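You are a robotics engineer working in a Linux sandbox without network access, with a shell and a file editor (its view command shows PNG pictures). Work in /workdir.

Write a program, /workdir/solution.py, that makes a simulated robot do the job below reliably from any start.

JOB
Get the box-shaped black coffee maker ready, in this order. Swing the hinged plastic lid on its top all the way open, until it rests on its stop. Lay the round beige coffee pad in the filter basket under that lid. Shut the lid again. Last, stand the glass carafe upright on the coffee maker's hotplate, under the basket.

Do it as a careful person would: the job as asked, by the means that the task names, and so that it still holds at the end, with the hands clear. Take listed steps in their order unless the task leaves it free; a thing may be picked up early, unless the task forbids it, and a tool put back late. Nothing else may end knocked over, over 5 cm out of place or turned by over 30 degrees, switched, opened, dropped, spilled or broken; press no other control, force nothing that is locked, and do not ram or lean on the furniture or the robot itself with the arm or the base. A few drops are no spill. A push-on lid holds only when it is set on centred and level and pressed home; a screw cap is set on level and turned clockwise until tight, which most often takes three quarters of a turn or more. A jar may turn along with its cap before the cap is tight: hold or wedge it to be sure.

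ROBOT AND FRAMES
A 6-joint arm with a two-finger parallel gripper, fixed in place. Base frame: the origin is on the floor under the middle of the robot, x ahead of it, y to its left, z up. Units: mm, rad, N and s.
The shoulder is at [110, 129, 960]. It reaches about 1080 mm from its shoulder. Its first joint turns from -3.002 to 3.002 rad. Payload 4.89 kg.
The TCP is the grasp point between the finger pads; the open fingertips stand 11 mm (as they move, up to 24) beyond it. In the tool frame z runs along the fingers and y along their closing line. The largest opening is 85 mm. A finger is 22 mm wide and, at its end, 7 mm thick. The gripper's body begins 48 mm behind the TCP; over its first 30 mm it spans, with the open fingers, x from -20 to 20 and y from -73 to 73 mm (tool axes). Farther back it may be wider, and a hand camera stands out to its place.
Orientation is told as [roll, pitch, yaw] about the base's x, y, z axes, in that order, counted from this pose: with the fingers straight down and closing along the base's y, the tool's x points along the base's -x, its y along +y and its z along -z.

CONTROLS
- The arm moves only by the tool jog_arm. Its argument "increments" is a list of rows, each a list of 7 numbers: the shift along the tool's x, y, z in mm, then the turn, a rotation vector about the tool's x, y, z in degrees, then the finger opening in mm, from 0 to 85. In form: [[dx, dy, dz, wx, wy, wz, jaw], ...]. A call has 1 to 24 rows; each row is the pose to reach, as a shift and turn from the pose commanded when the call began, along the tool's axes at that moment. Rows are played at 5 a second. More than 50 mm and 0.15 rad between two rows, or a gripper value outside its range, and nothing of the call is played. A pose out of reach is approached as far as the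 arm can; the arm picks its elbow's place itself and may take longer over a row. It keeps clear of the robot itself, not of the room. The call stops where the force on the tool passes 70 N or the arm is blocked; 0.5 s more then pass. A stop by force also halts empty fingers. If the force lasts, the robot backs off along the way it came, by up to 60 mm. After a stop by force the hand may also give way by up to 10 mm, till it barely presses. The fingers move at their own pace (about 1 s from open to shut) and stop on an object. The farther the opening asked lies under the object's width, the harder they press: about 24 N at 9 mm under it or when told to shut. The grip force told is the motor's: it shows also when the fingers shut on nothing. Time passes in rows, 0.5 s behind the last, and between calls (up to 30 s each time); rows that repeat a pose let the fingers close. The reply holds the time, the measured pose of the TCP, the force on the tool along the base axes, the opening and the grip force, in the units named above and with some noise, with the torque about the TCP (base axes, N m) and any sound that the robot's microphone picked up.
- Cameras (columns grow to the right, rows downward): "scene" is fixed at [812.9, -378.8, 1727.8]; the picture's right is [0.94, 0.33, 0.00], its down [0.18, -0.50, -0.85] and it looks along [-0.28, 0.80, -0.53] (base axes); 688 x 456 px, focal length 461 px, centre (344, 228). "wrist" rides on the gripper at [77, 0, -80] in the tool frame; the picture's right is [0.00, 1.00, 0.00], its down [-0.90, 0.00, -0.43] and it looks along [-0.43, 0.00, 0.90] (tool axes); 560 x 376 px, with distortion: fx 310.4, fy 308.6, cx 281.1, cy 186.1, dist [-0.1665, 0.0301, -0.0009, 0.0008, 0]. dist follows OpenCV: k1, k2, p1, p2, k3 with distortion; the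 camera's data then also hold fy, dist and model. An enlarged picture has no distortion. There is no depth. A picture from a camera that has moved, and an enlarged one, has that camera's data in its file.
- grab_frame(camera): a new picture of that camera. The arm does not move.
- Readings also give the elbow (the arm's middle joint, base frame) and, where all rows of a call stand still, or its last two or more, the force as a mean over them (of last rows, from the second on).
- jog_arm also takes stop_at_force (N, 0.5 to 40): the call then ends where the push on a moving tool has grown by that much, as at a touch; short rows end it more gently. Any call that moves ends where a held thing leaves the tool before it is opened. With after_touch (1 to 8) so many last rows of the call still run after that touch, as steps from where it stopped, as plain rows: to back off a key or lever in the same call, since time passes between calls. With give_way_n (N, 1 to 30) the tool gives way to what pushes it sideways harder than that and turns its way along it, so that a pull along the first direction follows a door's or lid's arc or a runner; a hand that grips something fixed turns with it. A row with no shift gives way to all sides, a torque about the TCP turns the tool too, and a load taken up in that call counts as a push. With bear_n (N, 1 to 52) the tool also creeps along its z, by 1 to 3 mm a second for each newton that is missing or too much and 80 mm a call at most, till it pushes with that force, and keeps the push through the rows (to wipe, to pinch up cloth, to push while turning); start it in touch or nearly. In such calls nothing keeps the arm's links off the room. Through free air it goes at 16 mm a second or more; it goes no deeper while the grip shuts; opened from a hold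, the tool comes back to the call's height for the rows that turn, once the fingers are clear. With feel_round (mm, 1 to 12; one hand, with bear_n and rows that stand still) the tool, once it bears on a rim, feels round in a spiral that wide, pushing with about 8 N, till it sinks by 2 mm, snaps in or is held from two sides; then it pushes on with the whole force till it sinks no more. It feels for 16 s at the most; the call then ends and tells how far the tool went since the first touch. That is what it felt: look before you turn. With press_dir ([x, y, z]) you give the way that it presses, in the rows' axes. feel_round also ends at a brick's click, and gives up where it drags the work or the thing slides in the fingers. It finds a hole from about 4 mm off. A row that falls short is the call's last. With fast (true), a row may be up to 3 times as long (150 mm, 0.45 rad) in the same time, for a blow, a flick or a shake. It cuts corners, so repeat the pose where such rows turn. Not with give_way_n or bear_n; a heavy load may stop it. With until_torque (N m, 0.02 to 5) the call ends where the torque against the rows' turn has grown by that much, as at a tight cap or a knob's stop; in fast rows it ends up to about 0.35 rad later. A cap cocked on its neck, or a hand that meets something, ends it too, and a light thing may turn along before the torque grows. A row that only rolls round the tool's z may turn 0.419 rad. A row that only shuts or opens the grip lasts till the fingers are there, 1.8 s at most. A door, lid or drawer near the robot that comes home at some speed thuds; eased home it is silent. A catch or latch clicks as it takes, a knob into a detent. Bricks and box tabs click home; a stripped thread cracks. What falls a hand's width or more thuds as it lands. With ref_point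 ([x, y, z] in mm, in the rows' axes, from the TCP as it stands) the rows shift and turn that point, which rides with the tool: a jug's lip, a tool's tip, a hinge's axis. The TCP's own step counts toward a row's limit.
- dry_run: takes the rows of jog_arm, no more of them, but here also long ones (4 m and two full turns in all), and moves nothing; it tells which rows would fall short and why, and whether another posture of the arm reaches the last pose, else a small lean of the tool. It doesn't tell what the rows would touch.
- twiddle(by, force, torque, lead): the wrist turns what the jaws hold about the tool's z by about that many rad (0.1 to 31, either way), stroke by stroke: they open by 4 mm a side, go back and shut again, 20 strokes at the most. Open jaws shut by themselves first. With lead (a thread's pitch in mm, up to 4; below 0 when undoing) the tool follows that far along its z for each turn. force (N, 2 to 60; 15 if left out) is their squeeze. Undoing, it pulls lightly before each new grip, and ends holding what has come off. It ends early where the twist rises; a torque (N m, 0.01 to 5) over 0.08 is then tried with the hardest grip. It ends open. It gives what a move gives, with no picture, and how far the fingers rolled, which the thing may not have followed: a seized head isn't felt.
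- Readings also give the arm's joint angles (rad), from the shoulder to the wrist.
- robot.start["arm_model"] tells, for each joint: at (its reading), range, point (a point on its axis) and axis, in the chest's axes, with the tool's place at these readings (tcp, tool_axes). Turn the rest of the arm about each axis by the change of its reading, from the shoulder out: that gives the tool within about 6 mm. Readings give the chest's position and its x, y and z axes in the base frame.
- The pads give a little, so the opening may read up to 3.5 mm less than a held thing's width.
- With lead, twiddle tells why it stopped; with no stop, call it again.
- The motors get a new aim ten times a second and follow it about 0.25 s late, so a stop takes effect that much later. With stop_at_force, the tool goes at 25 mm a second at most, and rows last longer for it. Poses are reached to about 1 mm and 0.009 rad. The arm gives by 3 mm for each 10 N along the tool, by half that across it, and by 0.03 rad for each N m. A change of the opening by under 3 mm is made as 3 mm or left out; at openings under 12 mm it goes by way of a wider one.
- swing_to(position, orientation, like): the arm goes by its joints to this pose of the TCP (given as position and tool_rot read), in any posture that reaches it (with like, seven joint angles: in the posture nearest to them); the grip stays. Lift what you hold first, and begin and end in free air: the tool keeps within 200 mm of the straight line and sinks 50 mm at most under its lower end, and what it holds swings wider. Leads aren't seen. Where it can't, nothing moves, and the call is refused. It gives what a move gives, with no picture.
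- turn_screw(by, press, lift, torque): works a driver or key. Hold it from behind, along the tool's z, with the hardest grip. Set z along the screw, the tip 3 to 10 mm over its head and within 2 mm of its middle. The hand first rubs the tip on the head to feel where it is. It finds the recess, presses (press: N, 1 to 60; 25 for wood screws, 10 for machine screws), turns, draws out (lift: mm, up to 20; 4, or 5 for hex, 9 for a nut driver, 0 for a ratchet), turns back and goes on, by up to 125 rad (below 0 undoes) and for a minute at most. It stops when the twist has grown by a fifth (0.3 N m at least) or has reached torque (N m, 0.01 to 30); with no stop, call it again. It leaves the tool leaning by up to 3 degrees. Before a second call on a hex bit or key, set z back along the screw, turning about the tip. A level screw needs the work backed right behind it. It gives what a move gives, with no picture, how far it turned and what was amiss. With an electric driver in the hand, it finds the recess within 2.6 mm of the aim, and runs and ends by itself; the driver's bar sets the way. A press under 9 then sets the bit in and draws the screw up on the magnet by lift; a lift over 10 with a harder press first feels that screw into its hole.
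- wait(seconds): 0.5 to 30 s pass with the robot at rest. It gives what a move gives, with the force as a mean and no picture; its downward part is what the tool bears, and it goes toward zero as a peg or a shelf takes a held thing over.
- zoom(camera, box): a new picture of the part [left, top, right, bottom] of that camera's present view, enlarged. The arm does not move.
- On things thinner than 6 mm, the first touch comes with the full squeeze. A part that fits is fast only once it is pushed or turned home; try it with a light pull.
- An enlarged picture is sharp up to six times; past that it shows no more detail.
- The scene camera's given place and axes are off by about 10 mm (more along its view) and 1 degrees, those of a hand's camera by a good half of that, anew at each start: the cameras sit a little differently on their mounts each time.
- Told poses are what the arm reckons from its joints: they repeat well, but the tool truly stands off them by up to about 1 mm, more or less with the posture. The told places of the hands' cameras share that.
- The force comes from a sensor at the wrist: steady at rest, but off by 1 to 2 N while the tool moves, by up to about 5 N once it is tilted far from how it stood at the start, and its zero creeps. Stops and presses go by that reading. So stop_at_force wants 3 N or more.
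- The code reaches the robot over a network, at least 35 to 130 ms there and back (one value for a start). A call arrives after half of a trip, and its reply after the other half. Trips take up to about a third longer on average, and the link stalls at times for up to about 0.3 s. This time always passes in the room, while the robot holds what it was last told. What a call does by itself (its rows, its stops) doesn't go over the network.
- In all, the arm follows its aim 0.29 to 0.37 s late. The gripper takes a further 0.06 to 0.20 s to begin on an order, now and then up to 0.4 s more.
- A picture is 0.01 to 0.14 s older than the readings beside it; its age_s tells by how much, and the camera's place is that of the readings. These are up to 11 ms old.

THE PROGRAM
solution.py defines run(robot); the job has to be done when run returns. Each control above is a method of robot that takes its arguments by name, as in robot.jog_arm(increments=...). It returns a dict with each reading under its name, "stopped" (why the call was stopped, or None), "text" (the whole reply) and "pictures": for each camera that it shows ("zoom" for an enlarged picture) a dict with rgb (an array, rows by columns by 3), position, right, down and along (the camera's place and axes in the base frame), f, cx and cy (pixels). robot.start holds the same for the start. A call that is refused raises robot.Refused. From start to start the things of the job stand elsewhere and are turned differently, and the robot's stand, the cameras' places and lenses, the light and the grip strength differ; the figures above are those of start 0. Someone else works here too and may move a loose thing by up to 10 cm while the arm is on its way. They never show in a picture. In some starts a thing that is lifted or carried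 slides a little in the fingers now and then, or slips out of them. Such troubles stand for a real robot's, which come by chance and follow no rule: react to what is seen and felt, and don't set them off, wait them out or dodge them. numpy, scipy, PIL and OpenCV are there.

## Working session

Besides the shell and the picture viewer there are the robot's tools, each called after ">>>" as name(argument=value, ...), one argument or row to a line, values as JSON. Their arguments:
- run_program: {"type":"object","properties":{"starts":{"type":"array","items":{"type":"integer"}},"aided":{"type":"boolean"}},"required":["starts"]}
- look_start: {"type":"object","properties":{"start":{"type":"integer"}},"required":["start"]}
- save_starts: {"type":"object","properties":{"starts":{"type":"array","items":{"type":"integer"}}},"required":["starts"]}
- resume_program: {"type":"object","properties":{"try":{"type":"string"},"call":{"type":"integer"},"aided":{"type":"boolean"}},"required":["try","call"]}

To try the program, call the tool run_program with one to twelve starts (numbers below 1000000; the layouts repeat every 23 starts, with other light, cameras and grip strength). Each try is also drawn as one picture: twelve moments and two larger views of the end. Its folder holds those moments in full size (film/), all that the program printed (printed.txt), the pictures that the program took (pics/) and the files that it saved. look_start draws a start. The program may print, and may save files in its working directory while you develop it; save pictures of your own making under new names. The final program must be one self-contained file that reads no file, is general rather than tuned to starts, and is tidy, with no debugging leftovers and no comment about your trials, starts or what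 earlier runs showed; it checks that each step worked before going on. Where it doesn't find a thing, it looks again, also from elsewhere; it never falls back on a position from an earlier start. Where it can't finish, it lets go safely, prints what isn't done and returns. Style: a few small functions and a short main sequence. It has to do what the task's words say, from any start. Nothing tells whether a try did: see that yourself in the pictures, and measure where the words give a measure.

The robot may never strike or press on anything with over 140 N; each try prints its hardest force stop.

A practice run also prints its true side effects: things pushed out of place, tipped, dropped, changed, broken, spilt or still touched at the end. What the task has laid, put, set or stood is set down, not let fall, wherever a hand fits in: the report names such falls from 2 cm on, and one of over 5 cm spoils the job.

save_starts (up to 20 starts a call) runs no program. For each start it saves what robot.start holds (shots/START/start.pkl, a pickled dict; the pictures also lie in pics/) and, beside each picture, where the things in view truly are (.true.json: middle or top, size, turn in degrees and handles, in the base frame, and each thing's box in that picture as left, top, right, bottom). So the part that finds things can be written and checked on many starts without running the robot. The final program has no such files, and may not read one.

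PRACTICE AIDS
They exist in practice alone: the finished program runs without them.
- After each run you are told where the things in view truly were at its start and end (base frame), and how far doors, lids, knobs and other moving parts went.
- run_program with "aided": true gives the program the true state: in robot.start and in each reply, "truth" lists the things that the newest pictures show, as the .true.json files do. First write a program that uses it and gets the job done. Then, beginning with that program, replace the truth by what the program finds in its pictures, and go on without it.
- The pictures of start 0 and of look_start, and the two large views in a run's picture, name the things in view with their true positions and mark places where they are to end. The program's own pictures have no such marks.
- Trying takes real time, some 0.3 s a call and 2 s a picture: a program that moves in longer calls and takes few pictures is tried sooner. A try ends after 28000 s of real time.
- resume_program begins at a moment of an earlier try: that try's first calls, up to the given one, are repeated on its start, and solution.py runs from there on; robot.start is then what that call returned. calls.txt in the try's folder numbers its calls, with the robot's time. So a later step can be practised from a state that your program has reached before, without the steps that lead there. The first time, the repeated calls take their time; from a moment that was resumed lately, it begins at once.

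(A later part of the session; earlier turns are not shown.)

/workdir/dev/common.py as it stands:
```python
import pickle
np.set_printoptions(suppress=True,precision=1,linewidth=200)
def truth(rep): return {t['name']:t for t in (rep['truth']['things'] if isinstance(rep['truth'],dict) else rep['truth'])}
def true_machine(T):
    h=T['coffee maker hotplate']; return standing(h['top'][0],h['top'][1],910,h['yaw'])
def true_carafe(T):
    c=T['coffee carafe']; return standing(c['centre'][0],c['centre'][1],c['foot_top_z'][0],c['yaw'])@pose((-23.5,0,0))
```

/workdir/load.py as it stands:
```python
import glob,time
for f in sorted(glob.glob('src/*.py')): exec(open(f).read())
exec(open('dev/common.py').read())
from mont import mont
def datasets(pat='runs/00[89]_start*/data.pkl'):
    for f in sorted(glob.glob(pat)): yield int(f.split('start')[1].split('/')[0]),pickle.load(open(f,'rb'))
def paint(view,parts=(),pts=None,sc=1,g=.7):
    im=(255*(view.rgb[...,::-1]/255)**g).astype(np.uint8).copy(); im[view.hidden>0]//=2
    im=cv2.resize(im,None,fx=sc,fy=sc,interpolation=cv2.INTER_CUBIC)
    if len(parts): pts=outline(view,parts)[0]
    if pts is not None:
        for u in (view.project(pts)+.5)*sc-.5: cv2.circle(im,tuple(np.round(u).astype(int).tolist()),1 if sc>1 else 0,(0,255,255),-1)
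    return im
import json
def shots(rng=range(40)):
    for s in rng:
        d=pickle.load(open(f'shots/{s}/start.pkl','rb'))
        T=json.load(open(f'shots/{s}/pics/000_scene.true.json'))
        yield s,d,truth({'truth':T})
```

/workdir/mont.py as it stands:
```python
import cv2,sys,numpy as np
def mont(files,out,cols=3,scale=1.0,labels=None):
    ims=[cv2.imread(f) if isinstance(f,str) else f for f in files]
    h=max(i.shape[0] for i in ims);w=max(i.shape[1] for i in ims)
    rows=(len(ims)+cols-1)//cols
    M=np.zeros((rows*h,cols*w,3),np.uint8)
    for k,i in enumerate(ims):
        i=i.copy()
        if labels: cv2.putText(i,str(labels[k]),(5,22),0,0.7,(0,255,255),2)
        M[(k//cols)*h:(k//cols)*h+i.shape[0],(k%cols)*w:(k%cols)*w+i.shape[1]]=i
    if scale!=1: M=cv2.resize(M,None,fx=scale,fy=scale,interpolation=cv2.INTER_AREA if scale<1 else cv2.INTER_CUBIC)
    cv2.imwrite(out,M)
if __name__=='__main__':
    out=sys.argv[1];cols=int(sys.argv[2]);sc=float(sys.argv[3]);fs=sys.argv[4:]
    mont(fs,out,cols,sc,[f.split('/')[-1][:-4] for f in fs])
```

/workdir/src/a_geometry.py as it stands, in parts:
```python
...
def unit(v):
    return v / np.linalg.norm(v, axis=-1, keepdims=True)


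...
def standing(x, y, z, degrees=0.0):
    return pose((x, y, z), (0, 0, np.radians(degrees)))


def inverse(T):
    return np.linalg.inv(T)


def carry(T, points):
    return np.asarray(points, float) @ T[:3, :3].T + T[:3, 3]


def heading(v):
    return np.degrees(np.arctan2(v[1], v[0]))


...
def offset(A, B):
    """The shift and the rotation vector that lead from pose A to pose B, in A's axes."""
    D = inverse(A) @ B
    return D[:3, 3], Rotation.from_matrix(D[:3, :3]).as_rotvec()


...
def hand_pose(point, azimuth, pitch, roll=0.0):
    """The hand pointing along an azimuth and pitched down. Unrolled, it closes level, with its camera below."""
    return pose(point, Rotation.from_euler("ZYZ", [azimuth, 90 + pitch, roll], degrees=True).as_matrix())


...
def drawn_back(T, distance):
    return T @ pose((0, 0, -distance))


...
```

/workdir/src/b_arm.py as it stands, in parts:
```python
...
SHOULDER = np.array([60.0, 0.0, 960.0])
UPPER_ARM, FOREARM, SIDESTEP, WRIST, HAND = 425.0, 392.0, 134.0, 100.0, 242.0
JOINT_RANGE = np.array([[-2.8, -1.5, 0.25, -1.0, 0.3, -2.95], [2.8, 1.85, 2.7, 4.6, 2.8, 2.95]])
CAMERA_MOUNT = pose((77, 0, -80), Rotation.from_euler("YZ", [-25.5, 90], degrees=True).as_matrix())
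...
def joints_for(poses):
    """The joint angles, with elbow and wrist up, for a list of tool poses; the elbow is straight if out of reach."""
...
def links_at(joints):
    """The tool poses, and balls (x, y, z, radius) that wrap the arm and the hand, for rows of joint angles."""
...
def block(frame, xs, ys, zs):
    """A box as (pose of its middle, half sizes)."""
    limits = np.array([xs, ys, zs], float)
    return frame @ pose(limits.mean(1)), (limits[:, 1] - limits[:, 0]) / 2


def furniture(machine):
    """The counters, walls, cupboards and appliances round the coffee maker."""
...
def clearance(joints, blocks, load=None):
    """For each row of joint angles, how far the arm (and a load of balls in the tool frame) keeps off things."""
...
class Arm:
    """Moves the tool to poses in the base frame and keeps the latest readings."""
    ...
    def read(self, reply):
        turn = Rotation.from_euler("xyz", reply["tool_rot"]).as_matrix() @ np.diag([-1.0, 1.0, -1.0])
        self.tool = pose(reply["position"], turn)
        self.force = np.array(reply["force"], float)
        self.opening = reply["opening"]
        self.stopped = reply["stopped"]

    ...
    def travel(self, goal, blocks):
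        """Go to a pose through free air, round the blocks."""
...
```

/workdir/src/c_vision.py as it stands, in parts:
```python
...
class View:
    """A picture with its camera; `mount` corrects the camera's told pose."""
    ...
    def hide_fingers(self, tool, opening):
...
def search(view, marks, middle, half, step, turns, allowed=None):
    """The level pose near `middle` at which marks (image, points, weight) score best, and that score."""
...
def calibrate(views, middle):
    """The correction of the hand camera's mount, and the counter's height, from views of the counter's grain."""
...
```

```bash
cd /workdir; sed -i 's/\[\[-2.8, -1.5, 0.25/[[-2.8, -1.15, 0.25/' src/b_arm.py
cat > dev/g2.py <<'EOF'
def eye_pose(target, distance, azimuth, pitch, roll=0.0):
    camera = drawn_back(hand_pose(target, azimuth, pitch, roll), distance) @ standing(0, 0, 0, 90)
    return camera @ inverse(CAMERA_MOUNT)
def run(robot):
    arm=Arm(robot); T=truth(robot.start); M=true_machine(T); C=true_carafe(T); P=np.array(T['coffee pad']['centre'])
    blocks=furniture(M)+[block(M,(-75,75),(-90,142),(0,248)),block(M,(250,870),(-1200,0),(0,115))]
    data=dict(truth=T,pics={})
    def snap(name,zoom=None):
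        r=robot.grab_frame(camera='wrist'); data['pics'][name]=(r['pictures']['wrist'],arm.tool,truth(r))
        if zoom: r=robot.zoom(camera='wrist',box=zoom); data['pics'][name+'z']=(r['pictures']['zoom'],arm.tool,truth(r))
    def shot(name,target,dist,az,pitch,roll=0,zoom=None):
        opts=sorted(itertools.product((0,-30,30,-60,60,-90),(0,-10,10,-20,20,-30,30),(0,-10,10,-20,20)),key=lambda o:abs(o[0])/3+abs(o[1])+abs(o[2]))
        for dd,da,dp in opts:
            G=eye_pose(target,dist+dd,az+da,pitch+dp,roll)
            if clearance(joints_for(G),blocks)[0]>30: break
        else: print(name,'unreachable'); return
        try: arm.travel(G,blocks)
        except Trouble as e: print(name,e,arm.stopped,joints_for(G)*57.3,joints_for(arm.tool)*57.3); return
        snap(name,zoom)
    m=heading(M[:3,0])
    az=heading(M[:3,3]-SHOULDER)
    arm.travel(hand_pose(carry(standing(*SHOULDER,az),(330,0,400)),az,60),[]); snap('h')
    S=carry(M,(380,-330,0)); az=heading(S-SHOULDER); F=standing(*S,az)
    for k,(x,y,d,da,pitch,roll) in enumerate([(0,0,480,0,55,0),(40,60,320,-45,55,-35),(40,-60,420,45,55,35),(80,0,340,0,45,0),(-30,-50,300,0,65,80),(-30,50,420,0,65,-80)]): shot(f'k{k}',carry(F,(x,y,0)),d,az+da,pitch,roll)
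    blocks[-1]=block(C,(-55,102),(-55,55),(0,112))
    az=heading(P-SHOULDER); shot('p0',P,300,az,55,zoom=[190,125,370,246])
    c=carry(C,(0,0,70)); az=heading(c-SHOULDER); shot('c0',c,300,az-25,60,zoom=[140,92,420,280]); shot('c1',c,300,az+25,35,zoom=[140,92,420,280])
    shot('m0',carry(M,(0,20,170)),400,m+70,35,zoom=[120,40,440,300])
    shot('m1',carry(M,(0,20,150)),400,m+125,15,zoom=[120,40,440,300])
    shot('m2',carry(M,(0,0,150)),380,m+90,5,zoom=[120,40,440,300])
    pickle.dump(data,open('data.pkl','wb'))
EOF
cat src/a_geometry.py src/b_arm.py dev/common.py dev/g2.py > solution.py
cat > t.py <<'EOF'
exec(open('load.py').read())
for s,d in datasets():
    for k in ('m0','m0z'):
        p=d['pics'][k][0]; print({a:b for a,b in p.items() if a!='rgb'})
    break
EOF
python3 t.py
```

```text
{'position': array([ 443.4,  283.2, 1389. ]), 'right': array([-1., -0.,  0.]), 'down': array([-0. ,  0.6,  0.8]), 'along': array([-0. ,  0.8, -0.6]), 'f': 310.4, 'cx': 281.1, 'cy': 186.1, 'fy': 308.6, 'dist': array([-0.2,  0. , -0. ,  0. ,  0. ]), 'model': 'radial', 'age_s': 0.081}
{'position': array([ 443.4,  283.2, 1388.9]), 'right': array([-1., -0.,  0.]), 'down': array([-0. ,  0.6,  0.8]), 'along': array([-0. ,  0.8, -0.6]), 'f': 582.0, 'cx': 282.8, 'cy': 232.9, 'age_s': 0.087}
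```

>>> run_program(
  starts=[1,3,5,6,13,15,16,19,21,22],
  aided=true,
)

```text
start 1: the program ran to its end; ended at 47 s after 33 calls; force stops 0; side effects: none; picture: runs/010_start1/film.png
truly, at the start (base frame, mm): coffee maker lid middle [442.0, 668.0, 1152.0], turned to -0.0 degrees (shut 0.0, open 88.0); coffee pad middle [785.0, 423.0, 918.0], turned 169.0 degrees; coffee carafe middle [1089.0, 82.0, 966.0], turned -19.0 degrees; coffee maker hotplate top [442.0, 632.0, 948.0], turned 0.0 degrees
truly, at the end (base frame, mm): coffee maker lid middle [442.0, 668.0, 1152.0], turned to -0.0 degrees (shut 0.0, open 88.0); coffee pad middle [785.0, 423.0, 918.0], turned 169.0 degrees; coffee carafe middle [1089.0, 82.0, 966.0], turned -19.0 degrees; coffee maker hotplate top [442.0, 632.0, 948.0], turned 0.0 degrees; coffee maker power switch middle [477.0, 554.0, 926.0], turned to -0.0 degrees (shut 0.0, open 50.0); kettle lid middle [269.0, 627.0, 1130.0], turned to -0.0 degrees (shut 0.0, open 82.0); coffee maker middle [442.0, 669.0, 1030.0], turned 0.0 degrees; kettle middle [242.0, 632.0, 1029.0], turned 172.0 degrees; coffee tray middle [346.0, 647.0, 918.0], turned 0.0 degrees; kettle base middle [273.0, 627.0, 926.0], turned 172.0 degrees
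truly, parts that move: coffee maker lid turns from 0 (shut) to 88 (open) degrees: -0 at the start, -0 to -0 on the way, -0 at the end; kettle lid turns from 0 (shut) to 82 (open) degrees: -0 at the start, -0 to -0 on the way, -0 at the end; coffee maker power switch turns from 0 (shut) to 50 (open) degrees: -0 at the start, -0 to -0 on the way, -0 at the end; toaster browning dial turns from 0 (shut) to 250 (open) degrees: 100 at the start, 100 to 100 on the way, 100 at the end; crockery cupboard cutlery drawer slides from 0 (shut) to 440 (open) mm: 0 at the start, 0 to 0 on the way, 0 at the end; toaster cancel button slides from 0 (shut) to 2 (open) mm: -0 at the start, -0 to -0 on the way, -0 at the end

start 3: the program ran to its end; ended at 47 s after 33 calls; force stops 0; side effects: none; picture: runs/010_start3/film.png
truly, at the start (base frame, mm): coffee maker lid middle [784.0, 160.0, 1152.0], turned to -0.0 degrees (shut 0.0, open 88.0); coffee pad middle [924.0, -331.0, 918.0], turned -51.0 degrees; coffee carafe middle [649.0, -674.0, 966.0], turned 16.0 degrees; coffee maker hotplate top [760.0, 135.0, 948.0], turned -45.0 degrees
truly, at the end (base frame, mm): coffee maker lid middle [784.0, 160.0, 1152.0], turned to -0.0 degrees (shut 0.0, open 88.0); coffee pad middle [924.0, -331.0, 918.0], turned -51.0 degrees; coffee carafe middle [649.0, -674.0, 966.0], turned 16.0 degrees; coffee maker hotplate top [760.0, 135.0, 948.0], turned -45.0 degrees; coffee maker power switch middle [729.0, 55.0, 926.0], turned to -0.0 degrees (shut 0.0, open 50.0); kettle lid middle [634.0, 253.0, 1130.0], turned to -0.0 degrees (shut 0.0, open 82.0); coffee maker middle [786.0, 161.0, 1030.0], turned -45.0 degrees; kettle middle [617.0, 276.0,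 1029.0], turned 127.0 degrees; coffee tray middle [702.0, 213.0, 918.0], turned -45.0 degrees; kettle base middle [636.0, 251.0, 926.0], turned 127.0 degrees
truly, parts that move: coffee maker lid turns from 0 (shut) to 88 (open) degrees: -0 at the start, -0 to -0 on the way, -0 at the end; kettle lid turns from 0 (shut) to 82 (open) degrees: -0 at the start, -0 to -0 on the way, -0 at the end; coffee maker power switch turns from 0 (shut) to 50 (open) degrees: -0 at the start, -0 to -0 on the way, -0 at the end; toaster browning dial turns from 0 (shut) to 250 (open) degrees: 100 at the start, 100 to 100 on the way, 100 at the end; crockery cupboard cutlery drawer slides from 0 (shut) to 440 (open) mm: 0 at the start, 0 to 0 on the way, 0 at the end; toaster cancel button slides from 0 (shut) to 2 (open) mm: -0 at the start, -0 to -0 on the way, -0 at the end; toaster lever slides from 0 (shut) to 76 (open) mm: -0 at the start, -0 to -0 on the way, -0 at the end

start 5: the program ran to its end; ended at 48 s after 34 calls; force stops 0; side effects: none; picture: runs/010_start5/film.png
truly, at the start (base frame, mm): coffee maker lid middle [784.0, 160.0, 1152.0], turned to -0.0 degrees (shut 0.0, open 88.0); coffee pad middle [815.0, -240.0, 918.0], turned 0.0 degrees; coffee carafe middle [557.0, -810.0, 966.0], turned 84.0 degrees; coffee maker hotplate top [760.0, 135.0, 948.0], turned -45.0 degrees
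truly, at the end (base frame, mm): coffee maker lid middle [784.0, 160.0, 1152.0], turned to -0.0 degrees (shut 0.0, open 88.0); coffee pad middle [815.0, -240.0, 918.0], turned 0.0 degrees; coffee carafe middle [557.0, -810.0, 966.0], turned 84.0 degrees; coffee maker hotplate top [760.0, 135.0, 948.0], turned -45.0 degrees; coffee maker power switch middle [729.0, 54.0, 926.0], turned to -0.0 degrees (shut 0.0, open 50.0); kettle lid middle [634.0, 253.0, 1130.0], turned to -0.0 degrees (shut 0.0, open 82.0); coffee maker middle [786.0, 161.0, 1030.0], turned -45.0 degrees; kettle middle [618.0, 276.0, 1029.0], turned 127.0 degrees; coffee tray middle [702.0, 213.0, 918.0], turned -45.0 degrees; kettle base middle [637.0, 251.0, 926.0], turned 127.0 degrees
truly, parts that move: coffee maker lid turns from 0 (shut) to 88 (open) degrees: -0 at the start, -0 to -0 on the way, -0 at the end; kettle lid turns from 0 (shut) to 82 (open) degrees: -0 at the start, -0 to -0 on the way, -0 at the end; coffee maker power switch turns from 0 (shut) to 50 (open) degrees: -0 at the start, -0 to -0 on the way, -0 at the end; toaster browning dial turns from 0 (shut) to 250 (open) degrees: 100 at the start, 100 to 100 on the way, 100 at the end; crockery cupboard cutlery drawer slides from 0 (shut) to 440 (open) mm: 0 at the start, 0 to 0 on the way, 0 at the end

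start 6: the program ran to its end; ended at 47 s after 33 calls; force stops 0; side effects: none; picture: runs/010_start6/film.png
truly, at the start (base frame, mm): coffee maker lid middle [492.0, 568.0, 1152.0], turned to -0.0 degrees (shut 0.0, open 88.0); coffee pad middle [824.0, 89.0, 918.0], turned 0.0 degrees; coffee carafe middle [1023.0, 162.0, 966.0], turned 30.0 degrees; coffee maker hotplate top [492.0, 532.0, 948.0], turned 0.0 degrees
truly, at the end (base frame, mm): coffee maker lid middle [492.0, 568.0, 1152.0], turned to -0.0 degrees (shut 0.0, open 88.0); coffee pad middle [824.0, 89.0, 918.0], turned 0.0 degrees; coffee carafe middle [1023.0, 162.0, 966.0], turned 30.0 degrees; coffee maker hotplate top [492.0, 532.0, 948.0], turned 0.0 degrees; coffee maker power switch middle [527.0, 454.0, 926.0], turned to -0.0 degrees (shut 0.0, open 50.0); kettle lid middle [319.0, 527.0, 1130.0], turned to -0.0 degrees (shut 0.0, open 82.0); coffee maker middle [492.0, 569.0, 1030.0], turned 0.0 degrees; kettle middle [292.0, 532.0, 1029.0], turned 172.0 degrees; coffee tray middle [396.0, 547.0, 918.0], turned 0.0 degrees; kettle base middle [323.0, 527.0, 926.0], turned 172.0 degrees
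truly, parts that move: coffee maker lid turns from 0 (shut) to 88 (open) degrees: -0 at the start, -0 to -0 on the way, -0 at the end; kettle lid turns from 0 (shut) to 82 (open) degrees: -0 at the start, -0 to -0 on the way, -0 at the end; coffee maker power switch turns from 0 (shut) to 50 (open) degrees: -0 at the start, -0 to -0 on the way, -0 at the end; toaster browning dial turns from 0 (shut) to 250 (open) degrees: 100 at the start, 100 to 100 on the way, 100 at the end; toaster cancel button slides from 0 (shut) to 2 (open) mm: -0 at the start, -0 to -0 on the way, -0 at the end; crockery cupboard cutlery drawer slides from 0 (shut) to 440 (open) mm: 0 at the start, 0 to 0 on the way, 0 at the end

start 13: the program ran to its end; ended at 18 s after 18 calls; force stops 0; side effects: none; picture: runs/010_start13/film.png
truly, at the start (base frame, mm): coffee maker lid middle [618.0, -392.0, 1152.0], turned to -0.0 degrees (shut 0.0, open 88.0); coffee pad middle [104.0, -706.0, 918.0], turned 169.0 degrees; coffee carafe middle [160.0, -940.0, 966.0], turned 116.0 degrees; coffee maker hotplate top [582.0, -392.0, 948.0], turned -90.0 degrees; kettle lid middle [577.0, -219.0, 1130.0], turned to -0.0 degrees (shut 0.0, open 82.0)
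truly, at the end (base frame, mm): coffee maker lid middle [618.0, -392.0, 1152.0], turned to -0.0 degrees (shut 0.0, open 88.0); coffee pad middle [104.0, -706.0, 918.0], turned 169.0 degrees; coffee carafe middle [160.0, -940.0, 966.0], turned 116.0 degrees; coffee maker hotplate top [582.0, -392.0, 948.0], turned -90.0 degrees; kettle lid middle [577.0, -219.0, 1130.0], turned to -0.0 degrees (shut 0.0, open 82.0); mug middle [745.0, -207.0, 1399.0], turned 90.0 degrees; mug middle [759.0, -309.0, 1399.0], turned 10.0 degrees; kettle middle [582.0, -192.0, 1029.0], turned 82.0 degrees
truly, parts that move: coffee maker lid turns from 0 (shut) to 88 (open) degrees: -0 at the start, -0 to -0 on the way, -0 at the end; kettle lid turns from 0 (shut) to 82 (open) degrees: -0 at the start, -0 to -0 on the way, -0 at the end
k0 the arm fell short None [[-89.7   9.6  68.5  87.4  87.8 -13.4]] [[-76.8 -36.3  91.   78.7  71.3 -35.7]]
k1 the arm fell short None [[-69.4  49.9  25.1  71.8 109.4  21.6]] [[-76.8 -36.3  91.   78.7  71.3 -35.7]]
k2 the arm fell short None [[-111.8   38.8   36.9   64.2   64.9  -54. ]] [[-76.8 -36.3  91.   78.7  71.3 -35.7]]
k3 the arm fell short None [[-87.9  21.8  76.8 117.7  86.1 -11.2]] [[-76.7 -36.3  91.   78.8  71.4 -35.5]]
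k4 the arm fell short None [[-105.1   19.5   81.4  105.5   58.5   46.6]] [[-76.7 -36.3  91.   78.8  71.4 -35.5]]
k5 the arm fell short None [[-70.7  12.2  78.2 108.2 116.8 -73.3]] [[-76.8 -36.3  91.   78.7  71.3 -35.7]]
p0 the arm fell short None [[-99.7  11.2  87.2 107.6  87.8 -13.1]] [[-76.7 -36.3  91.   78.8  71.4 -35.5]]
c0 the arm fell short None [[-86.3  39.9  46.1 108.9  99.   20.3]] [[-76.8 -36.3  91.   78.8  71.4 -35.6]]
c1 the arm fell short None [[-102.4   35.2   56.9  114.3   70.   -39.9]] [[-76.8 -36.4  91.1  78.8  71.3 -35.7]]
m0 the arm fell short None [[-73.4 -20.2  95.8  94.2  66.7 -49.5]] [[-76.8 -36.4  91.1  78.8  71.3 -35.7]]
m1 the arm fell short None [[ -87.3   26.2   58.    52.3   50.  -134.2]] [[-76.8 -36.4  91.1  78.8  71.3 -35.7]]
m2 the arm fell short None [[-103.6  -14.   117.8   82.    33.1 -115.5]] [[-76.8 -36.3  91.   78.8  71.4 -35.6]]

start 15: the program ran to its end; ended at 56 s after 35 calls; force stops 0; side effects: none; picture: runs/010_start15/film.png
truly, at the start (base frame, mm): coffee maker lid middle [608.0, 478.0, 1152.0], turned to -0.0 degrees (shut 0.0, open 88.0); coffee pad middle [781.0, -220.0, 918.0], turned 8.0 degrees; coffee carafe middle [430.0, -348.0, 966.0], turned 10.0 degrees; coffee maker hotplate top [583.0, 453.0, 948.0], turned -45.0 degrees
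truly, at the end (base frame, mm): coffee maker lid middle [608.0, 478.0, 1152.0], turned to -0.0 degrees (shut 0.0, open 88.0); coffee pad middle [781.0, -220.0, 918.0], turned 8.0 degrees; coffee carafe middle [430.0, -348.0, 966.0], turned 10.0 degrees; coffee maker hotplate top [583.0, 453.0, 948.0], turned -45.0 degrees; coffee maker power switch middle [552.0, 373.0, 926.0], turned to -0.0 degrees (shut 0.0, open 50.0); kettle lid middle [457.0, 572.0, 1130.0], turned to -0.0 degrees (shut 0.0, open 82.0); coffee maker middle [609.0, 479.0, 1030.0], turned -45.0 degrees; kettle middle [441.0, 594.0, 1029.0], turned 127.0 degrees; coffee tray middle [525.0, 531.0, 918.0], turned -45.0 degrees; kettle base middle [460.0, 569.0, 926.0], turned 127.0 degrees
truly, parts that move: coffee maker lid turns from 0 (shut) to 88 (open) degrees: -0 at the start, -0 to -0 on the way, -0 at the end; kettle lid turns from 0 (shut) to 82 (open) degrees: -0 at the start, -0 to -0 on the way, -0 at the end; coffee maker power switch turns from 0 (shut) to 50 (open) degrees: -0 at the start, -0 to -0 on the way, -0 at the end; toaster browning dial turns from 0 (shut) to 250 (open) degrees: 100 at the start, 100 to 100 on the way, 100 at the end; crockery cupboard cutlery drawer slides from 0 (shut) to 440 (open) mm: 0 at the start, 0 to 0 on the way, 0 at the end

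start 16: the program ran to its end; ended at 46 s after 33 calls; force stops 0; side effects: none; picture: runs/010_start16/film.png
truly, at the start (base frame, mm): coffee maker lid middle [442.0, 618.0, 1152.0], turned to -0.0 degrees (shut 0.0, open 88.0); coffee pad middle [983.0, 381.0, 918.0], turned -124.0 degrees; coffee carafe middle [821.0, 274.0, 966.0], turned -103.0 degrees; coffee maker hotplate top [442.0, 582.0, 948.0], turned 0.0 degrees
truly, at the end (base frame, mm): coffee maker lid middle [442.0, 618.0, 1152.0], turned to -0.0 degrees (shut 0.0, open 88.0); coffee pad middle [983.0, 381.0, 918.0], turned -124.0 degrees; coffee carafe middle [821.0, 274.0, 966.0], turned -103.0 degrees; coffee maker hotplate top [442.0, 582.0, 948.0], turned 0.0 degrees; coffee maker power switch middle [477.0, 504.0, 926.0], turned to -0.0 degrees (shut 0.0, open 50.0); kettle lid middle [269.0, 577.0, 1130.0], turned to -0.0 degrees (shut 0.0, open 82.0); coffee maker middle [442.0, 619.0, 1030.0], turned 0.0 degrees; kettle middle [242.0, 582.0, 1029.0], turned 172.0 degrees; coffee tray middle [346.0, 597.0, 918.0], turned 0.0 degrees; kettle base middle [273.0, 577.0, 926.0], turned 172.0 degrees
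truly, parts that move: coffee maker lid turns from 0 (shut) to 88 (open) degrees: -0 at the start, -0 to -0 on the way, -0 at the end; kettle lid turns from 0 (shut) to 82 (open) degrees: -0 at the start, -0 to -0 on the way, -0 at the end; coffee maker power switch turns from 0 (shut) to 50 (open) degrees: -0 at the start, -0 to -0 on the way, -0 at the end; toaster browning dial turns from 0 (shut) to 250 (open) degrees: 100 at the start, 100 to 100 on the way, 100 at the end; crockery cupboard cutlery drawer slides from 0 (shut) to 440 (open) mm: 0 at the start, 0 to 0 on the way, 0 at the end; toaster cancel button slides from 0 (shut) to 2 (open) mm: -0 at the start, -0 to -0 on the way, -0 at the end; toaster lever slides from 0 (shut) to 76 (open) mm: -0 at the start, -0 to -0 on the way, -0 at the end

start 19: the program ran to its end; ended at 45 s after 33 calls; force stops 0; side effects: none; picture: runs/010_start19/film.png
truly, at the start (base frame, mm): coffee maker lid middle [392.0, 618.0, 1152.0], turned to -0.0 degrees (shut 0.0, open 88.0); coffee pad middle [726.0, 396.0, 918.0], turned -62.0 degrees; coffee carafe middle [789.0, 220.0, 966.0], turned 81.0 degrees; coffee maker hotplate top [392.0, 582.0, 948.0], turned 0.0 degrees
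truly, at the end (base frame, mm): coffee maker lid middle [392.0, 618.0, 1152.0], turned to -0.0 degrees (shut 0.0, open 88.0); coffee pad middle [726.0, 396.0, 918.0], turned -62.0 degrees; coffee carafe middle [789.0, 220.0, 966.0], turned 81.0 degrees; coffee maker hotplate top [392.0, 582.0, 948.0], turned 0.0 degrees; coffee maker power switch middle [427.0, 504.0, 926.0], turned to -0.0 degrees (shut 0.0, open 50.0); kettle lid middle [219.0, 577.0, 1130.0], turned to -0.0 degrees (shut 0.0, open 82.0); coffee maker middle [392.0, 619.0, 1030.0], turned 0.0 degrees; kettle middle [192.0, 582.0, 1029.0], turned 172.0 degrees; coffee tray middle [296.0, 597.0, 918.0], turned 0.0 degrees; kettle base middle [223.0, 577.0, 926.0], turned 172.0 degrees
truly, parts that move: coffee maker lid turns from 0 (shut) to 88 (open) degrees: -0 at the start, -0 to -0 on the way, -0 at the end; kettle lid turns from 0 (shut) to 82 (open) degrees: -0 at the start, -0 to -0 on the way, -0 at the end; coffee maker power switch turns from 0 (shut) to 50 (open) degrees: -0 at the start, -0 to -0 on the way, -0 at the end; toaster browning dial turns from 0 (shut) to 250 (open) degrees: 100 at the start, 100 to 100 on the way, 100 at the end; crockery cupboard cutlery drawer slides from 0 (shut) to 440 (open) mm: 0 at the start, 0 to 0 on the way, 0 at the end; toaster cancel button slides from 0 (shut) to 2 (open) mm: -0 at the start, -0 to -0 on the way, -0 at the end

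start 21: the program ran to its end; ended at 47 s after 33 calls; force stops 0; side effects: none; picture: runs/010_start21/film.png
truly, at the start (base frame, mm): coffee maker lid middle [392.0, 618.0, 1152.0], turned to -0.0 degrees (shut 0.0, open 88.0); coffee pad middle [777.0, 277.0, 918.0], turned 89.0 degrees; coffee carafe middle [767.0, 128.0, 966.0], turned 24.0 degrees; coffee maker hotplate top [392.0, 582.0, 948.0], turned 0.0 degrees
truly, at the end (base frame, mm): coffee maker lid middle [392.0, 618.0, 1152.0], turned to -0.0 degrees (shut 0.0, open 88.0); coffee pad middle [777.0, 277.0, 918.0], turned 89.0 degrees; coffee carafe middle [767.0, 128.0, 966.0], turned 24.0 degrees; coffee maker hotplate top [392.0, 582.0, 948.0], turned 0.0 degrees; coffee maker power switch middle [427.0, 504.0, 926.0], turned to -0.0 degrees (shut 0.0, open 50.0); kettle lid middle [219.0, 577.0, 1130.0], turned to -0.0 degrees (shut 0.0, open 82.0); coffee maker middle [392.0, 619.0, 1030.0], turned 0.0 degrees; kettle middle [192.0, 582.0, 1029.0], turned 172.0 degrees; coffee tray middle [296.0, 597.0, 918.0], turned 0.0 degrees; kettle base middle [223.0, 577.0, 926.0], turned 172.0 degrees
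truly, parts that move: coffee maker lid turns from 0 (shut) to 88 (open) degrees: -0 at the start, -0 to -0 on the way, -0 at the end; kettle lid turns from 0 (shut) to 82 (open) degrees: -0 at the start, -0 to -0 on the way, -0 at the end; coffee maker power switch turns from 0 (shut) to 50 (open) degrees: -0 at the start, -0 to -0 on the way, -0 at the end; toaster browning dial turns from 0 (shut) to 250 (open) degrees: 100 at the start, 100 to 100 on the way, 100 at the end

start 22: the program ran to its end; ended at 49 s after 33 calls; force stops 0; side effects: none; picture: runs/010_start22/film.png
truly, at the start (base frame, mm): coffee maker lid middle [537.0, 407.0, 1152.0], turned to -0.0 degrees (shut 0.0, open 88.0); coffee pad middle [726.0, -283.0, 918.0], turned -31.0 degrees; coffee carafe middle [522.0, -345.0, 966.0], turned -72.0 degrees; coffee maker hotplate top [512.0, 382.0, 948.0], turned -45.0 degrees
truly, at the end (base frame, mm): coffee maker lid middle [537.0, 407.0, 1152.0], turned to -0.0 degrees (shut 0.0, open 88.0); coffee pad middle [726.0, -283.0, 918.0], turned -31.0 degrees; coffee carafe middle [522.0, -345.0, 966.0], turned -72.0 degrees; coffee maker hotplate top [512.0, 382.0, 948.0], turned -45.0 degrees; coffee maker power switch middle [481.0, 302.0, 926.0], turned to -0.0 degrees (shut 0.0, open 50.0); kettle lid middle [386.0, 501.0, 1130.0], turned to -0.0 degrees (shut 0.0, open 82.0); coffee maker middle [538.0, 409.0, 1030.0], turned -45.0 degrees; kettle middle [370.0, 523.0, 1029.0], turned 127.0 degrees; coffee tray middle [455.0, 461.0, 918.0], turned -45.0 degrees; kettle base middle [389.0, 498.0, 926.0], turned 127.0 degrees
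truly, parts that move: coffee maker lid turns from 0 (shut) to 88 (open) degrees: -0 at the start, -0 to -0 on the way, -0 at the end; kettle lid turns from 0 (shut) to 82 (open) degrees: -0 at the start, -0 to -0 on the way, -0 at the end; coffee maker power switch turns from 0 (shut) to 50 (open) degrees: -0 at the start, -0 to -0 on the way, -0 at the end; toaster browning dial turns from 0 (shut) to 250 (open) degrees: 100 at the start, 100 to 100 on the way, 100 at the end; toaster cancel button slides from 0 (shut) to 2 (open) mm: -0 at the start, -0 to -0 on the way, -0 at the end; crockery cupboard cutlery drawer slides from 0 (shut) to 440 (open) mm: 0 at the start, 0 to 0 on the way, 0 at the end
```

```bash
cd /workdir; ls runs/010_start13 runs/010_start13/film; cut -c1-250 runs/010_start13/calls.txt | head -12; python3 mont.py v/a.png 3 1.0 shots/13/pics/000_scene.png shots/7/pics/000_scene.png shots/5/pics/000_scene.png $(ls runs/010_start13/film/* | tail -1) shots/19/pics/000_scene.png shots/10/pics/000_scene.png
```

```text
runs/010_start13:
calls.txt
data.pkl
film
film.png
pics
printed.txt
solution.py

runs/010_start13/film:
00_0s.png
01_0s.png
02_6s.png
03_6s.png
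04_6s.png
05_11s.png
06_11s.png
07_16s.png
08_16s.png
09_16s.png
10_18s.png
11_18s.png
1 3.9 s jog_arm
2 3.9 s grab_frame
3 4.8 s jog_arm
4 5.7 s jog_arm
5 6.6 s jog_arm
6 7.5 s jog_arm
7 8.3 s jog_arm
8 9.2 s jog_arm
9 10.1 s jog_arm
10 10.9 s jog_arm
11 11.8 s jog_arm
12 12.7 s jog_arm
```

View /workdir/v/a.png

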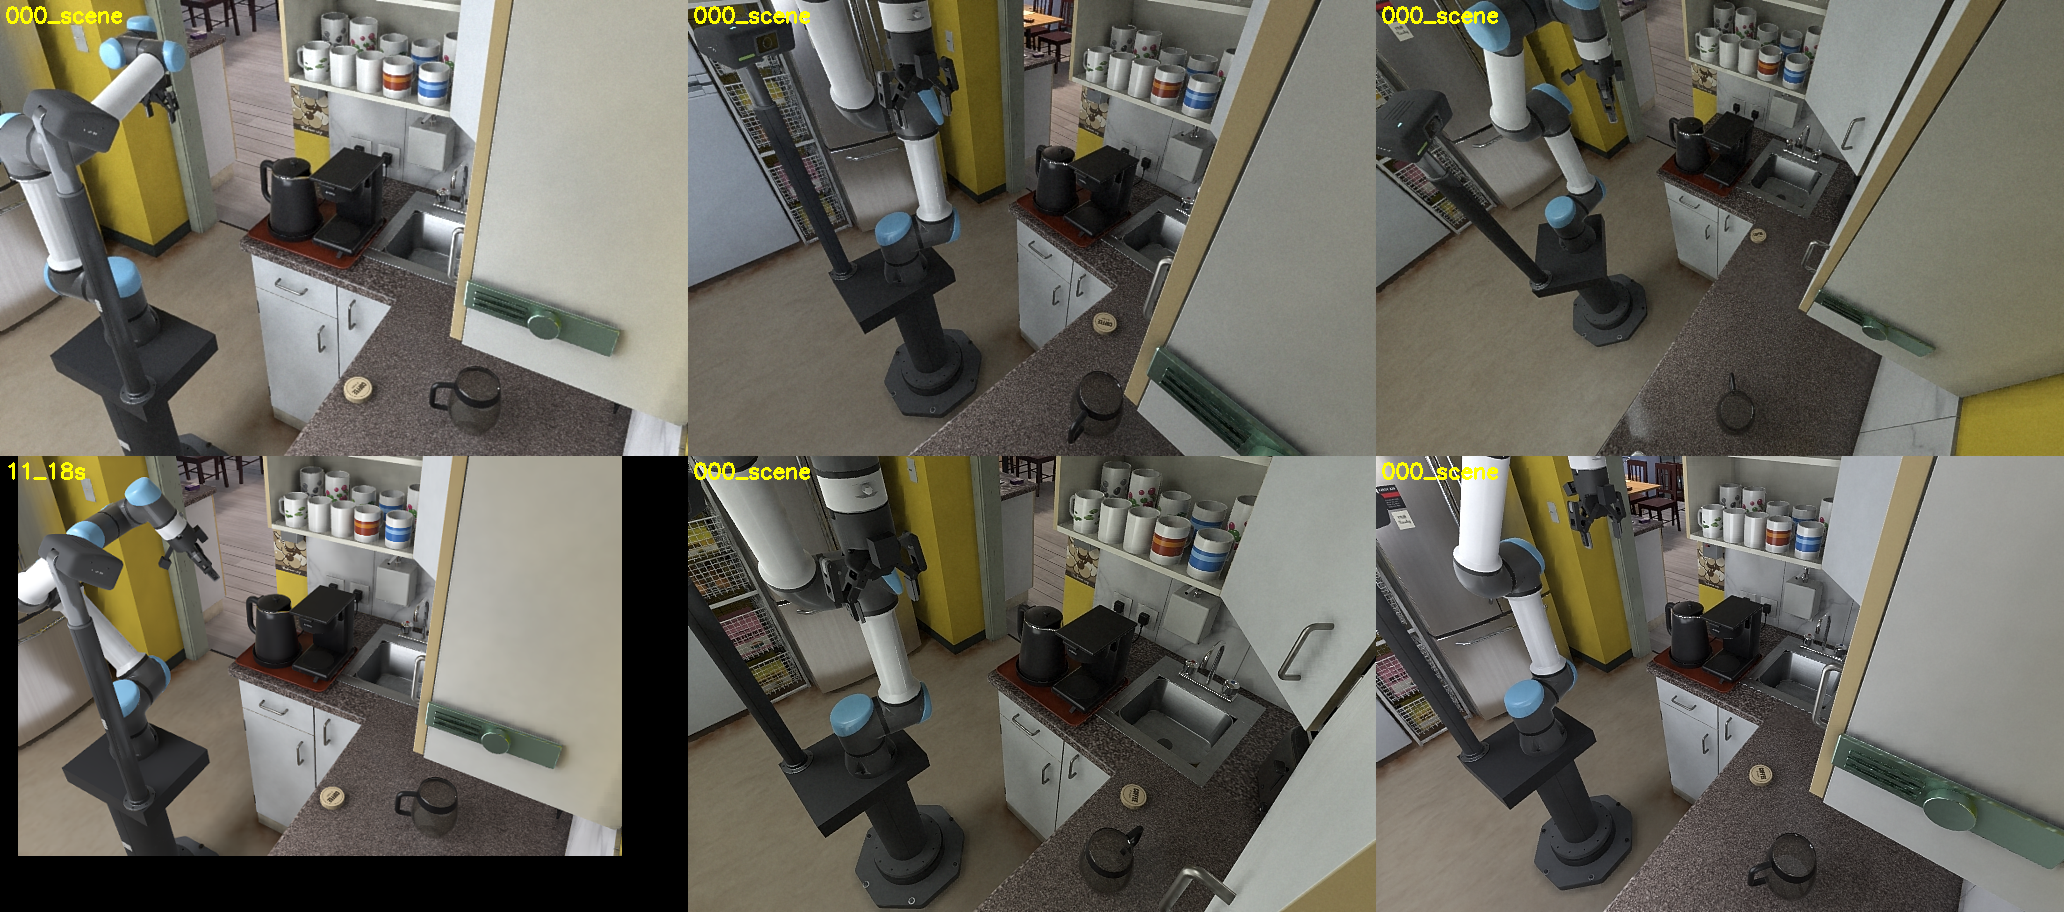

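```bash
cd /workdir; cat > dev/e6.py <<'EOF'
def run(robot):
    arm=Arm(robot); r=robot.wait(seconds=.5); arm.read(r); print(r['joint angles'], joints_for(arm.tool).round(3).tolist())
    q=joints_for(arm.tool)[0]; g=np.radians([-89.7,9.6,68.5,87.4,87.8,-13.4])
    poses=links_at(np.linspace(q,g,20))[0][1:]
    rows=[[*offset(arm.tool,T)[0].tolist(),*np.degrees(offset(arm.tool,T)[1]).tolist(),85] for T in poses]
    print(robot.dry_run(increments=rows)['text'])
    print(robot.jog_arm(increments=rows[:4])['text'])
EOF
cat src/a_geometry.py src/b_arm.py dev/common.py dev/e6.py > solution.py
cat > t.py <<'EOF'
exec(open('load.py').read())
cal={}
for s,d in datasets('runs/010_start*/data.pkl'):
    M=true_machine(d['truth'])
    vs=[]
    for k,(p,tool,T) in d['pics'].items():
        if k[0]=='k':
            v=View(p); v.hide_fingers(tool,85); vs.append(v)
    if not vs: continue
    t=time.time()
    try:
        m,h=calibrate(vs,carry(M,(380,-330,0))+(0,0,8))
        cal[s]=m
        print(s,len(vs),m[:3,3],np.degrees(offset(np.eye(4),m)[1]).round(2).tolist(),round(h,2),round(time.time()-t,1))
    except Trouble as e: print(s,e)
pickle.dump(cal,open('cal.pkl','wb'))
EOF
python3 t.py
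```

```text
1 6 [-1.7 -3.7  7.3] [0.13, -0.01, 0.94] 910.15 2.2
15 6 [-2.1 -1.3 -1.1] [0.35, 0.02, 0.04] 910.14 2.0
16 6 [1.2 4.9 4.7] [0.41, -0.25, -0.72] 910.31 2.0
19 6 [ 3.  -5.8  7.8] [0.29, 0.05, -0.04] 909.75 2.1
21 6 [ 3.4  4.6 10. ] [-0.24, 0.05, 0.69] 910.61 2.1
22 6 [-3.2 -1.2  1.5] [0.02, -0.01, 0.27] 908.61 2.2
3 6 [ 5.3 -5.3  5.7] [-0.33, 0.04, 0.22] 909.25 2.2
5 6 [-5.2 -1.   6.2] [0.21, -0.52, 0.11] 911.35 2.3
6 6 [ 6.3 -3.8 -4.4] [0.07, -0.83, 0.78] 909.37 2.2
```

>>> resume_program(
  try="010_start13",
  call=2,
)

```text
start 13: the program ran to its end; ended at 6 s after 3 calls; force stops 0; side effects: none; picture: runs/011_start13/film.png
truly, at the start (base frame, mm): coffee maker lid middle [618.0, -392.0, 1152.0], turned to -0.0 degrees (shut 0.0, open 88.0); coffee pad middle [104.0, -706.0, 918.0], turned 169.0 degrees; coffee carafe middle [160.0, -940.0, 966.0], turned 116.0 degrees; coffee maker hotplate top [582.0, -392.0, 948.0], turned -90.0 degrees; kettle lid middle [577.0, -219.0, 1130.0], turned to -0.0 degrees (shut 0.0, open 82.0)
truly, at the end (base frame, mm): coffee maker lid middle [618.0, -392.0, 1152.0], turned to -0.0 degrees (shut 0.0, open 88.0); coffee pad middle [104.0, -706.0, 918.0], turned 169.0 degrees; coffee carafe middle [160.0, -940.0, 966.0], turned 116.0 degrees; coffee maker hotplate top [582.0, -392.0, 948.0], turned -90.0 degrees; kettle lid middle [577.0, -219.0, 1130.0], turned to -0.0 degrees (shut 0.0, open 82.0); mug middle [745.0, -207.0, 1399.0], turned 90.0 degrees; mug middle [759.0, -309.0, 1399.0], turned 10.0 degrees; kettle middle [582.0, -192.0, 1029.0], turned 82.0 degrees
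truly, parts that move: coffee maker lid turns from 0 (shut) to 88 (open) degrees: -0 at the start, -0 to -0 on the way, -0 at the end; kettle lid turns from 0 (shut) to 82 (open) degrees: -0 at the start, -0 to -0 on the way, -0 at the end
[-1.34, -0.634, 0.0, 1.588, 1.375, 1.246, -0.621] [[-1.342, -0.634, 1.588, 1.373, 1.244, -0.625]]
would fall short: row 1, 2, 3, 4, 5, 6, 7, 8, 9, 10, 11, 12, 13, 14, 15, 16, 17, 18, 19 (row 1: the arm would meet the robot's body; short by 21.0 mm and 0.035 rad; another posture of the arm reaches the last pose)
clock: 5.9
position: [323.5, -197.9, 1360.3]
tool_rot: [0.0, -0.525, -0.647]
force: [-0.9, 0.6, -2.4]
ft_torque: [-0.17, -0.25, -0.01]
opening: 85.2
finger_force: 0.2
joint angles: [-1.34, -0.634, 0.0, 1.588, 1.375, 1.246, -0.621]
elbow: [9.0, 247.0, 1302.0]
out of reach, approached as far as the arm can: row 1 (row 1: the arm would meet the robot's body; short by 21.0 mm and 0.035 rad)
joints allow a turn about the tool's z of: [3.665, -2.443]
chest position: [0.1, 0.2, 959.9]
chest axes: [[1.0, 0.0, 0.0], [0.0, 1.0, 0.0], [0.0, 0.0, 1.0]]
```

```bash
cd /workdir; cat > t.py <<'EOF'
exec(open('load.py').read())
obs={13:((133,395),(62,115)),7:((155,268),(55,50)),5:((164,283),(38,128)),19:((106,309),None),10:((101,294),None)}
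def ray(v,u):
    d=np.array([*( (np.array(u)-v.centre)/v.focal),1]); return v.camera[:3,3],unit(v.camera[:3,:3]@d)
for s,d,T in shots(obs):
    v=View(d['pictures']['scene'])
    o,r=ray(v,obs[s][0]); b=o+r*(797-o[2])/r[2]
    print(s,o,b,end=' ')
    if obs[s][1]:
        o,r=ray(v,obs[s][1]); t=((b-o)[:2]@r[:2])/(r[:2]@r[:2]); print(o+r*t,end='')
    print()
EOF
python3 t.py; python3 mont.py v/a.png 3 1.0 runs/010_start13/film/00_0s.png runs/010_start13/film/02_6s.png runs/010_start13/pics/*wrist.png
```

```text
13 [ -666.5 -1129.9  2011.5] [-104.2 -179.2  797. ] [ -79.  -194.9 1558. ]
7 [1010.6 -255.2 1768.2] [-146.1 -167.3  797. ] [-145.4 -158.9 1538.3]
5 [ 472.7 -925.4 2034.4] [-138.9 -186.1  797. ] [ -98.2 -155.9 1551.4]
19 [ 903.  -153.3 1812.1] [-135.5 -158.4  797. ] 
10 [1068.7 -338.8 1774.2] [ -96.7 -160.2  797. ] 
```

View /workdir/v/a.png

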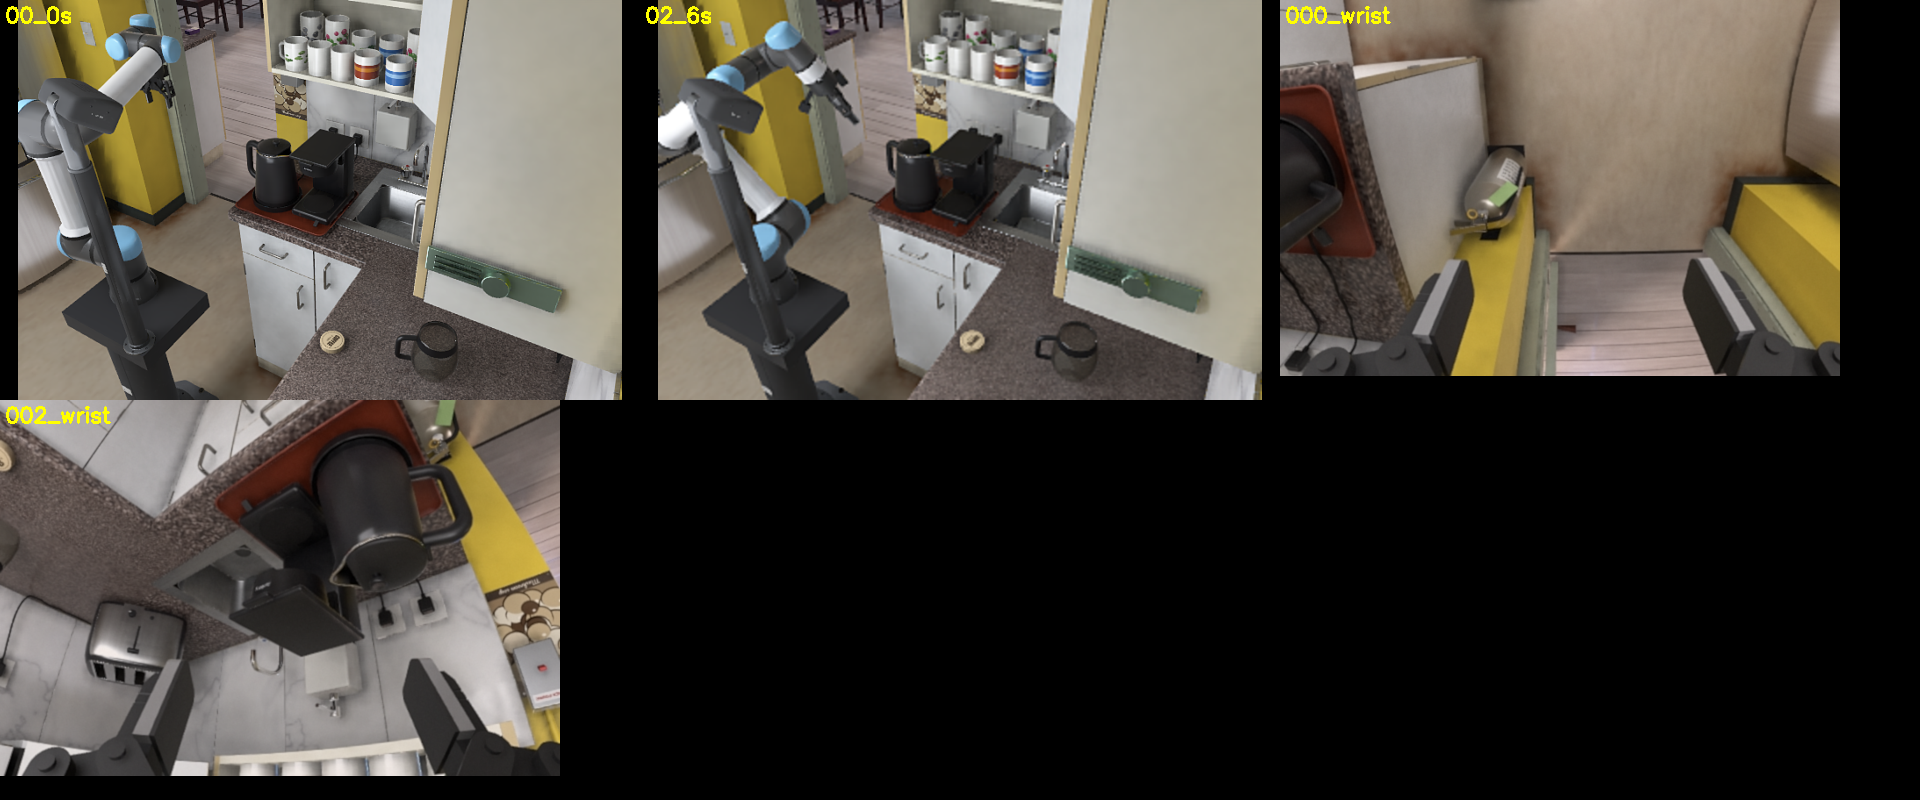

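```bash
cd /workdir; cat > dev/e6.py <<'EOF'
def run(robot):
    arm=Arm(robot); r=robot.wait(seconds=.5); arm.read(r)
    q=joints_for(arm.tool)[0]
    def dry(qs):
        poses=links_at(qs)[0]
        rows=[[*offset(arm.tool,T)[0].tolist(),*np.degrees(offset(arm.tool,T)[1]).tolist(),85] for T in poses]
        return robot.dry_run(increments=rows)['text'].replace('would fall short: ','')
    import re
    for j in range(6):
        for s in (-1,1):
            g=q.copy(); g[j]+=s*0.6
            t=dry(np.linspace(q,g,13)[1:]); print(j,s,t[:12],t[t.find('('):][:120])
EOF
cat src/a_geometry.py src/b_arm.py dev/common.py dev/e6.py > solution.py
```

```text
(no output)
```

>>> resume_program(
  try="010_start13",
  call=2,
)

```text
start 13: the program ran to its end; ended at 6 s after 13 calls; force stops 0; side effects: none; picture: runs/012_start13/film.png
truly, at the start (base frame, mm): coffee maker lid middle [618.0, -392.0, 1152.0], turned to -0.0 degrees (shut 0.0, open 88.0); coffee pad middle [104.0, -706.0, 918.0], turned 169.0 degrees; coffee carafe middle [160.0, -940.0, 966.0], turned 116.0 degrees; coffee maker hotplate top [582.0, -392.0, 948.0], turned -90.0 degrees; kettle lid middle [577.0, -219.0, 1130.0], turned to -0.0 degrees (shut 0.0, open 82.0)
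truly, at the end (base frame, mm): coffee maker lid middle [618.0, -392.0, 1152.0], turned to -0.0 degrees (shut 0.0, open 88.0); coffee pad middle [104.0, -706.0, 918.0], turned 169.0 degrees; coffee carafe middle [160.0, -940.0, 966.0], turned 116.0 degrees; coffee maker hotplate top [582.0, -392.0, 948.0], turned -90.0 degrees; kettle lid middle [577.0, -219.0, 1130.0], turned to -0.0 degrees (shut 0.0, open 82.0); mug middle [745.0, -207.0, 1399.0], turned 90.0 degrees; mug middle [759.0, -309.0, 1399.0], turned 10.0 degrees; kettle middle [582.0, -192.0, 1029.0], turned 82.0 degrees
truly, parts that move: coffee maker lid turns from 0 (shut) to 88 (open) degrees: -0 at the start, -0 to -0 on the way, -0 at the end; kettle lid turns from 0 (shut) to 82 (open) degrees: -0 at the start, -0 to -0 on the way, -0 at the end
0 -1 row 1, 2, 3, (row 1: the arm would meet the robot's body; short by 17.0 mm and 0.052 rad; no clear posture reaches the last pose from
0 1 every row is h
1 -1 every row is h
1 1 row 1, 2, 3, (row 1: the arm would meet the robot's body; short by 24.0 mm and 0.052 rad; another posture of the arm reaches the last
2 -1 every row is h
2 1 every row is h
3 -1 every row is h
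3 1 every row is h
4 -1 every row is h
4 1 every row is h
5 -1 every row is h
5 1 every row is h
```

```bash
cd /workdir; cat > dev/e6.py <<'EOF'
import re
def run(robot):
    arm=Arm(robot); r=robot.wait(seconds=.5); arm.read(r)
    q=joints_for(arm.tool)[0]
    def dry(qs):
        poses=links_at(qs)[0]
        rows=[[*offset(arm.tool,T)[0].tolist(),*np.degrees(offset(arm.tool,T)[1]).tolist(),85] for T in poses]
        t=robot.dry_run(increments=rows)['text']
        m=re.search(r'short: row ([\d, ]+)\(row \d+: ([^;]*)',t)
        return ([np.degrees(qs[int(k)-1][:2]).round().tolist() for k in m.group(1).split(',')][:2],len(m.group(1).split(',')),m.group(2)) if m else t[:30]
    for q2 in (-70,-60,-50,-40,-30,-20,-10,0,15,30):
        a=q.copy(); a[0]=np.radians(-40); b=a.copy(); b[1]=np.radians(q2); c=b.copy(); c[0]=np.radians(-135)
        print(q2,dry(np.vstack([np.linspace(q,a,3)[1:],np.linspace(a,b,4)[1:],np.linspace(b,c,20)[1:]])))
EOF
cat src/a_geometry.py src/b_arm.py dev/common.py dev/e6.py > solution.py
cat > t.py <<'EOF'
exec(open('load.py').read())
for s,d,T in shots([0,2,13,22,36,25]): print(s,d['position'],np.degrees(d['joint angles']), d['arm_model']['range'][0], d['arm_model']['point'][0])
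EOF
python3 t.py
```

```text
0 [387.8, 16.5, 1478.1] [-21.2  -0.5   0.   31.8  31.3  90.  -21.3] [-2.96706, 2.96706] [60.0, 0.0, 0.0]
2 [375.5, 204.1, 1229.8] [ 12.  -17.3   0.   91.7  74.4  90.   12. ] [-2.96706, 2.96706] [60.0, 0.0, 0.0]
13 [506.3, 205.0, 1229.6] [ 8.9 -1.3  0.  78.5 77.2 90.   8.9] [-2.96706, 2.96706] [60.0, 0.0, 0.0]
22 [359.6, 147.9, 1478.3] [ 2.6  0.2  0.  31.  31.4 89.9  2.5] [-2.96706, 2.96706] [60.0, 0.0, 0.0]
36 [506.9, 206.4, 1229.5] [ 8.9 -1.2  0.  78.5 77.3 89.9  8.9] [-2.96706, 2.96706] [60.0, 0.0, 0.0]
25 [336.8, -193.1, 1477.9] [-58.3   0.8   0.   30.5  31.3  90.  -58.4] [-2.96706, 2.96706] [60.0, 0.0, 0.0]
```

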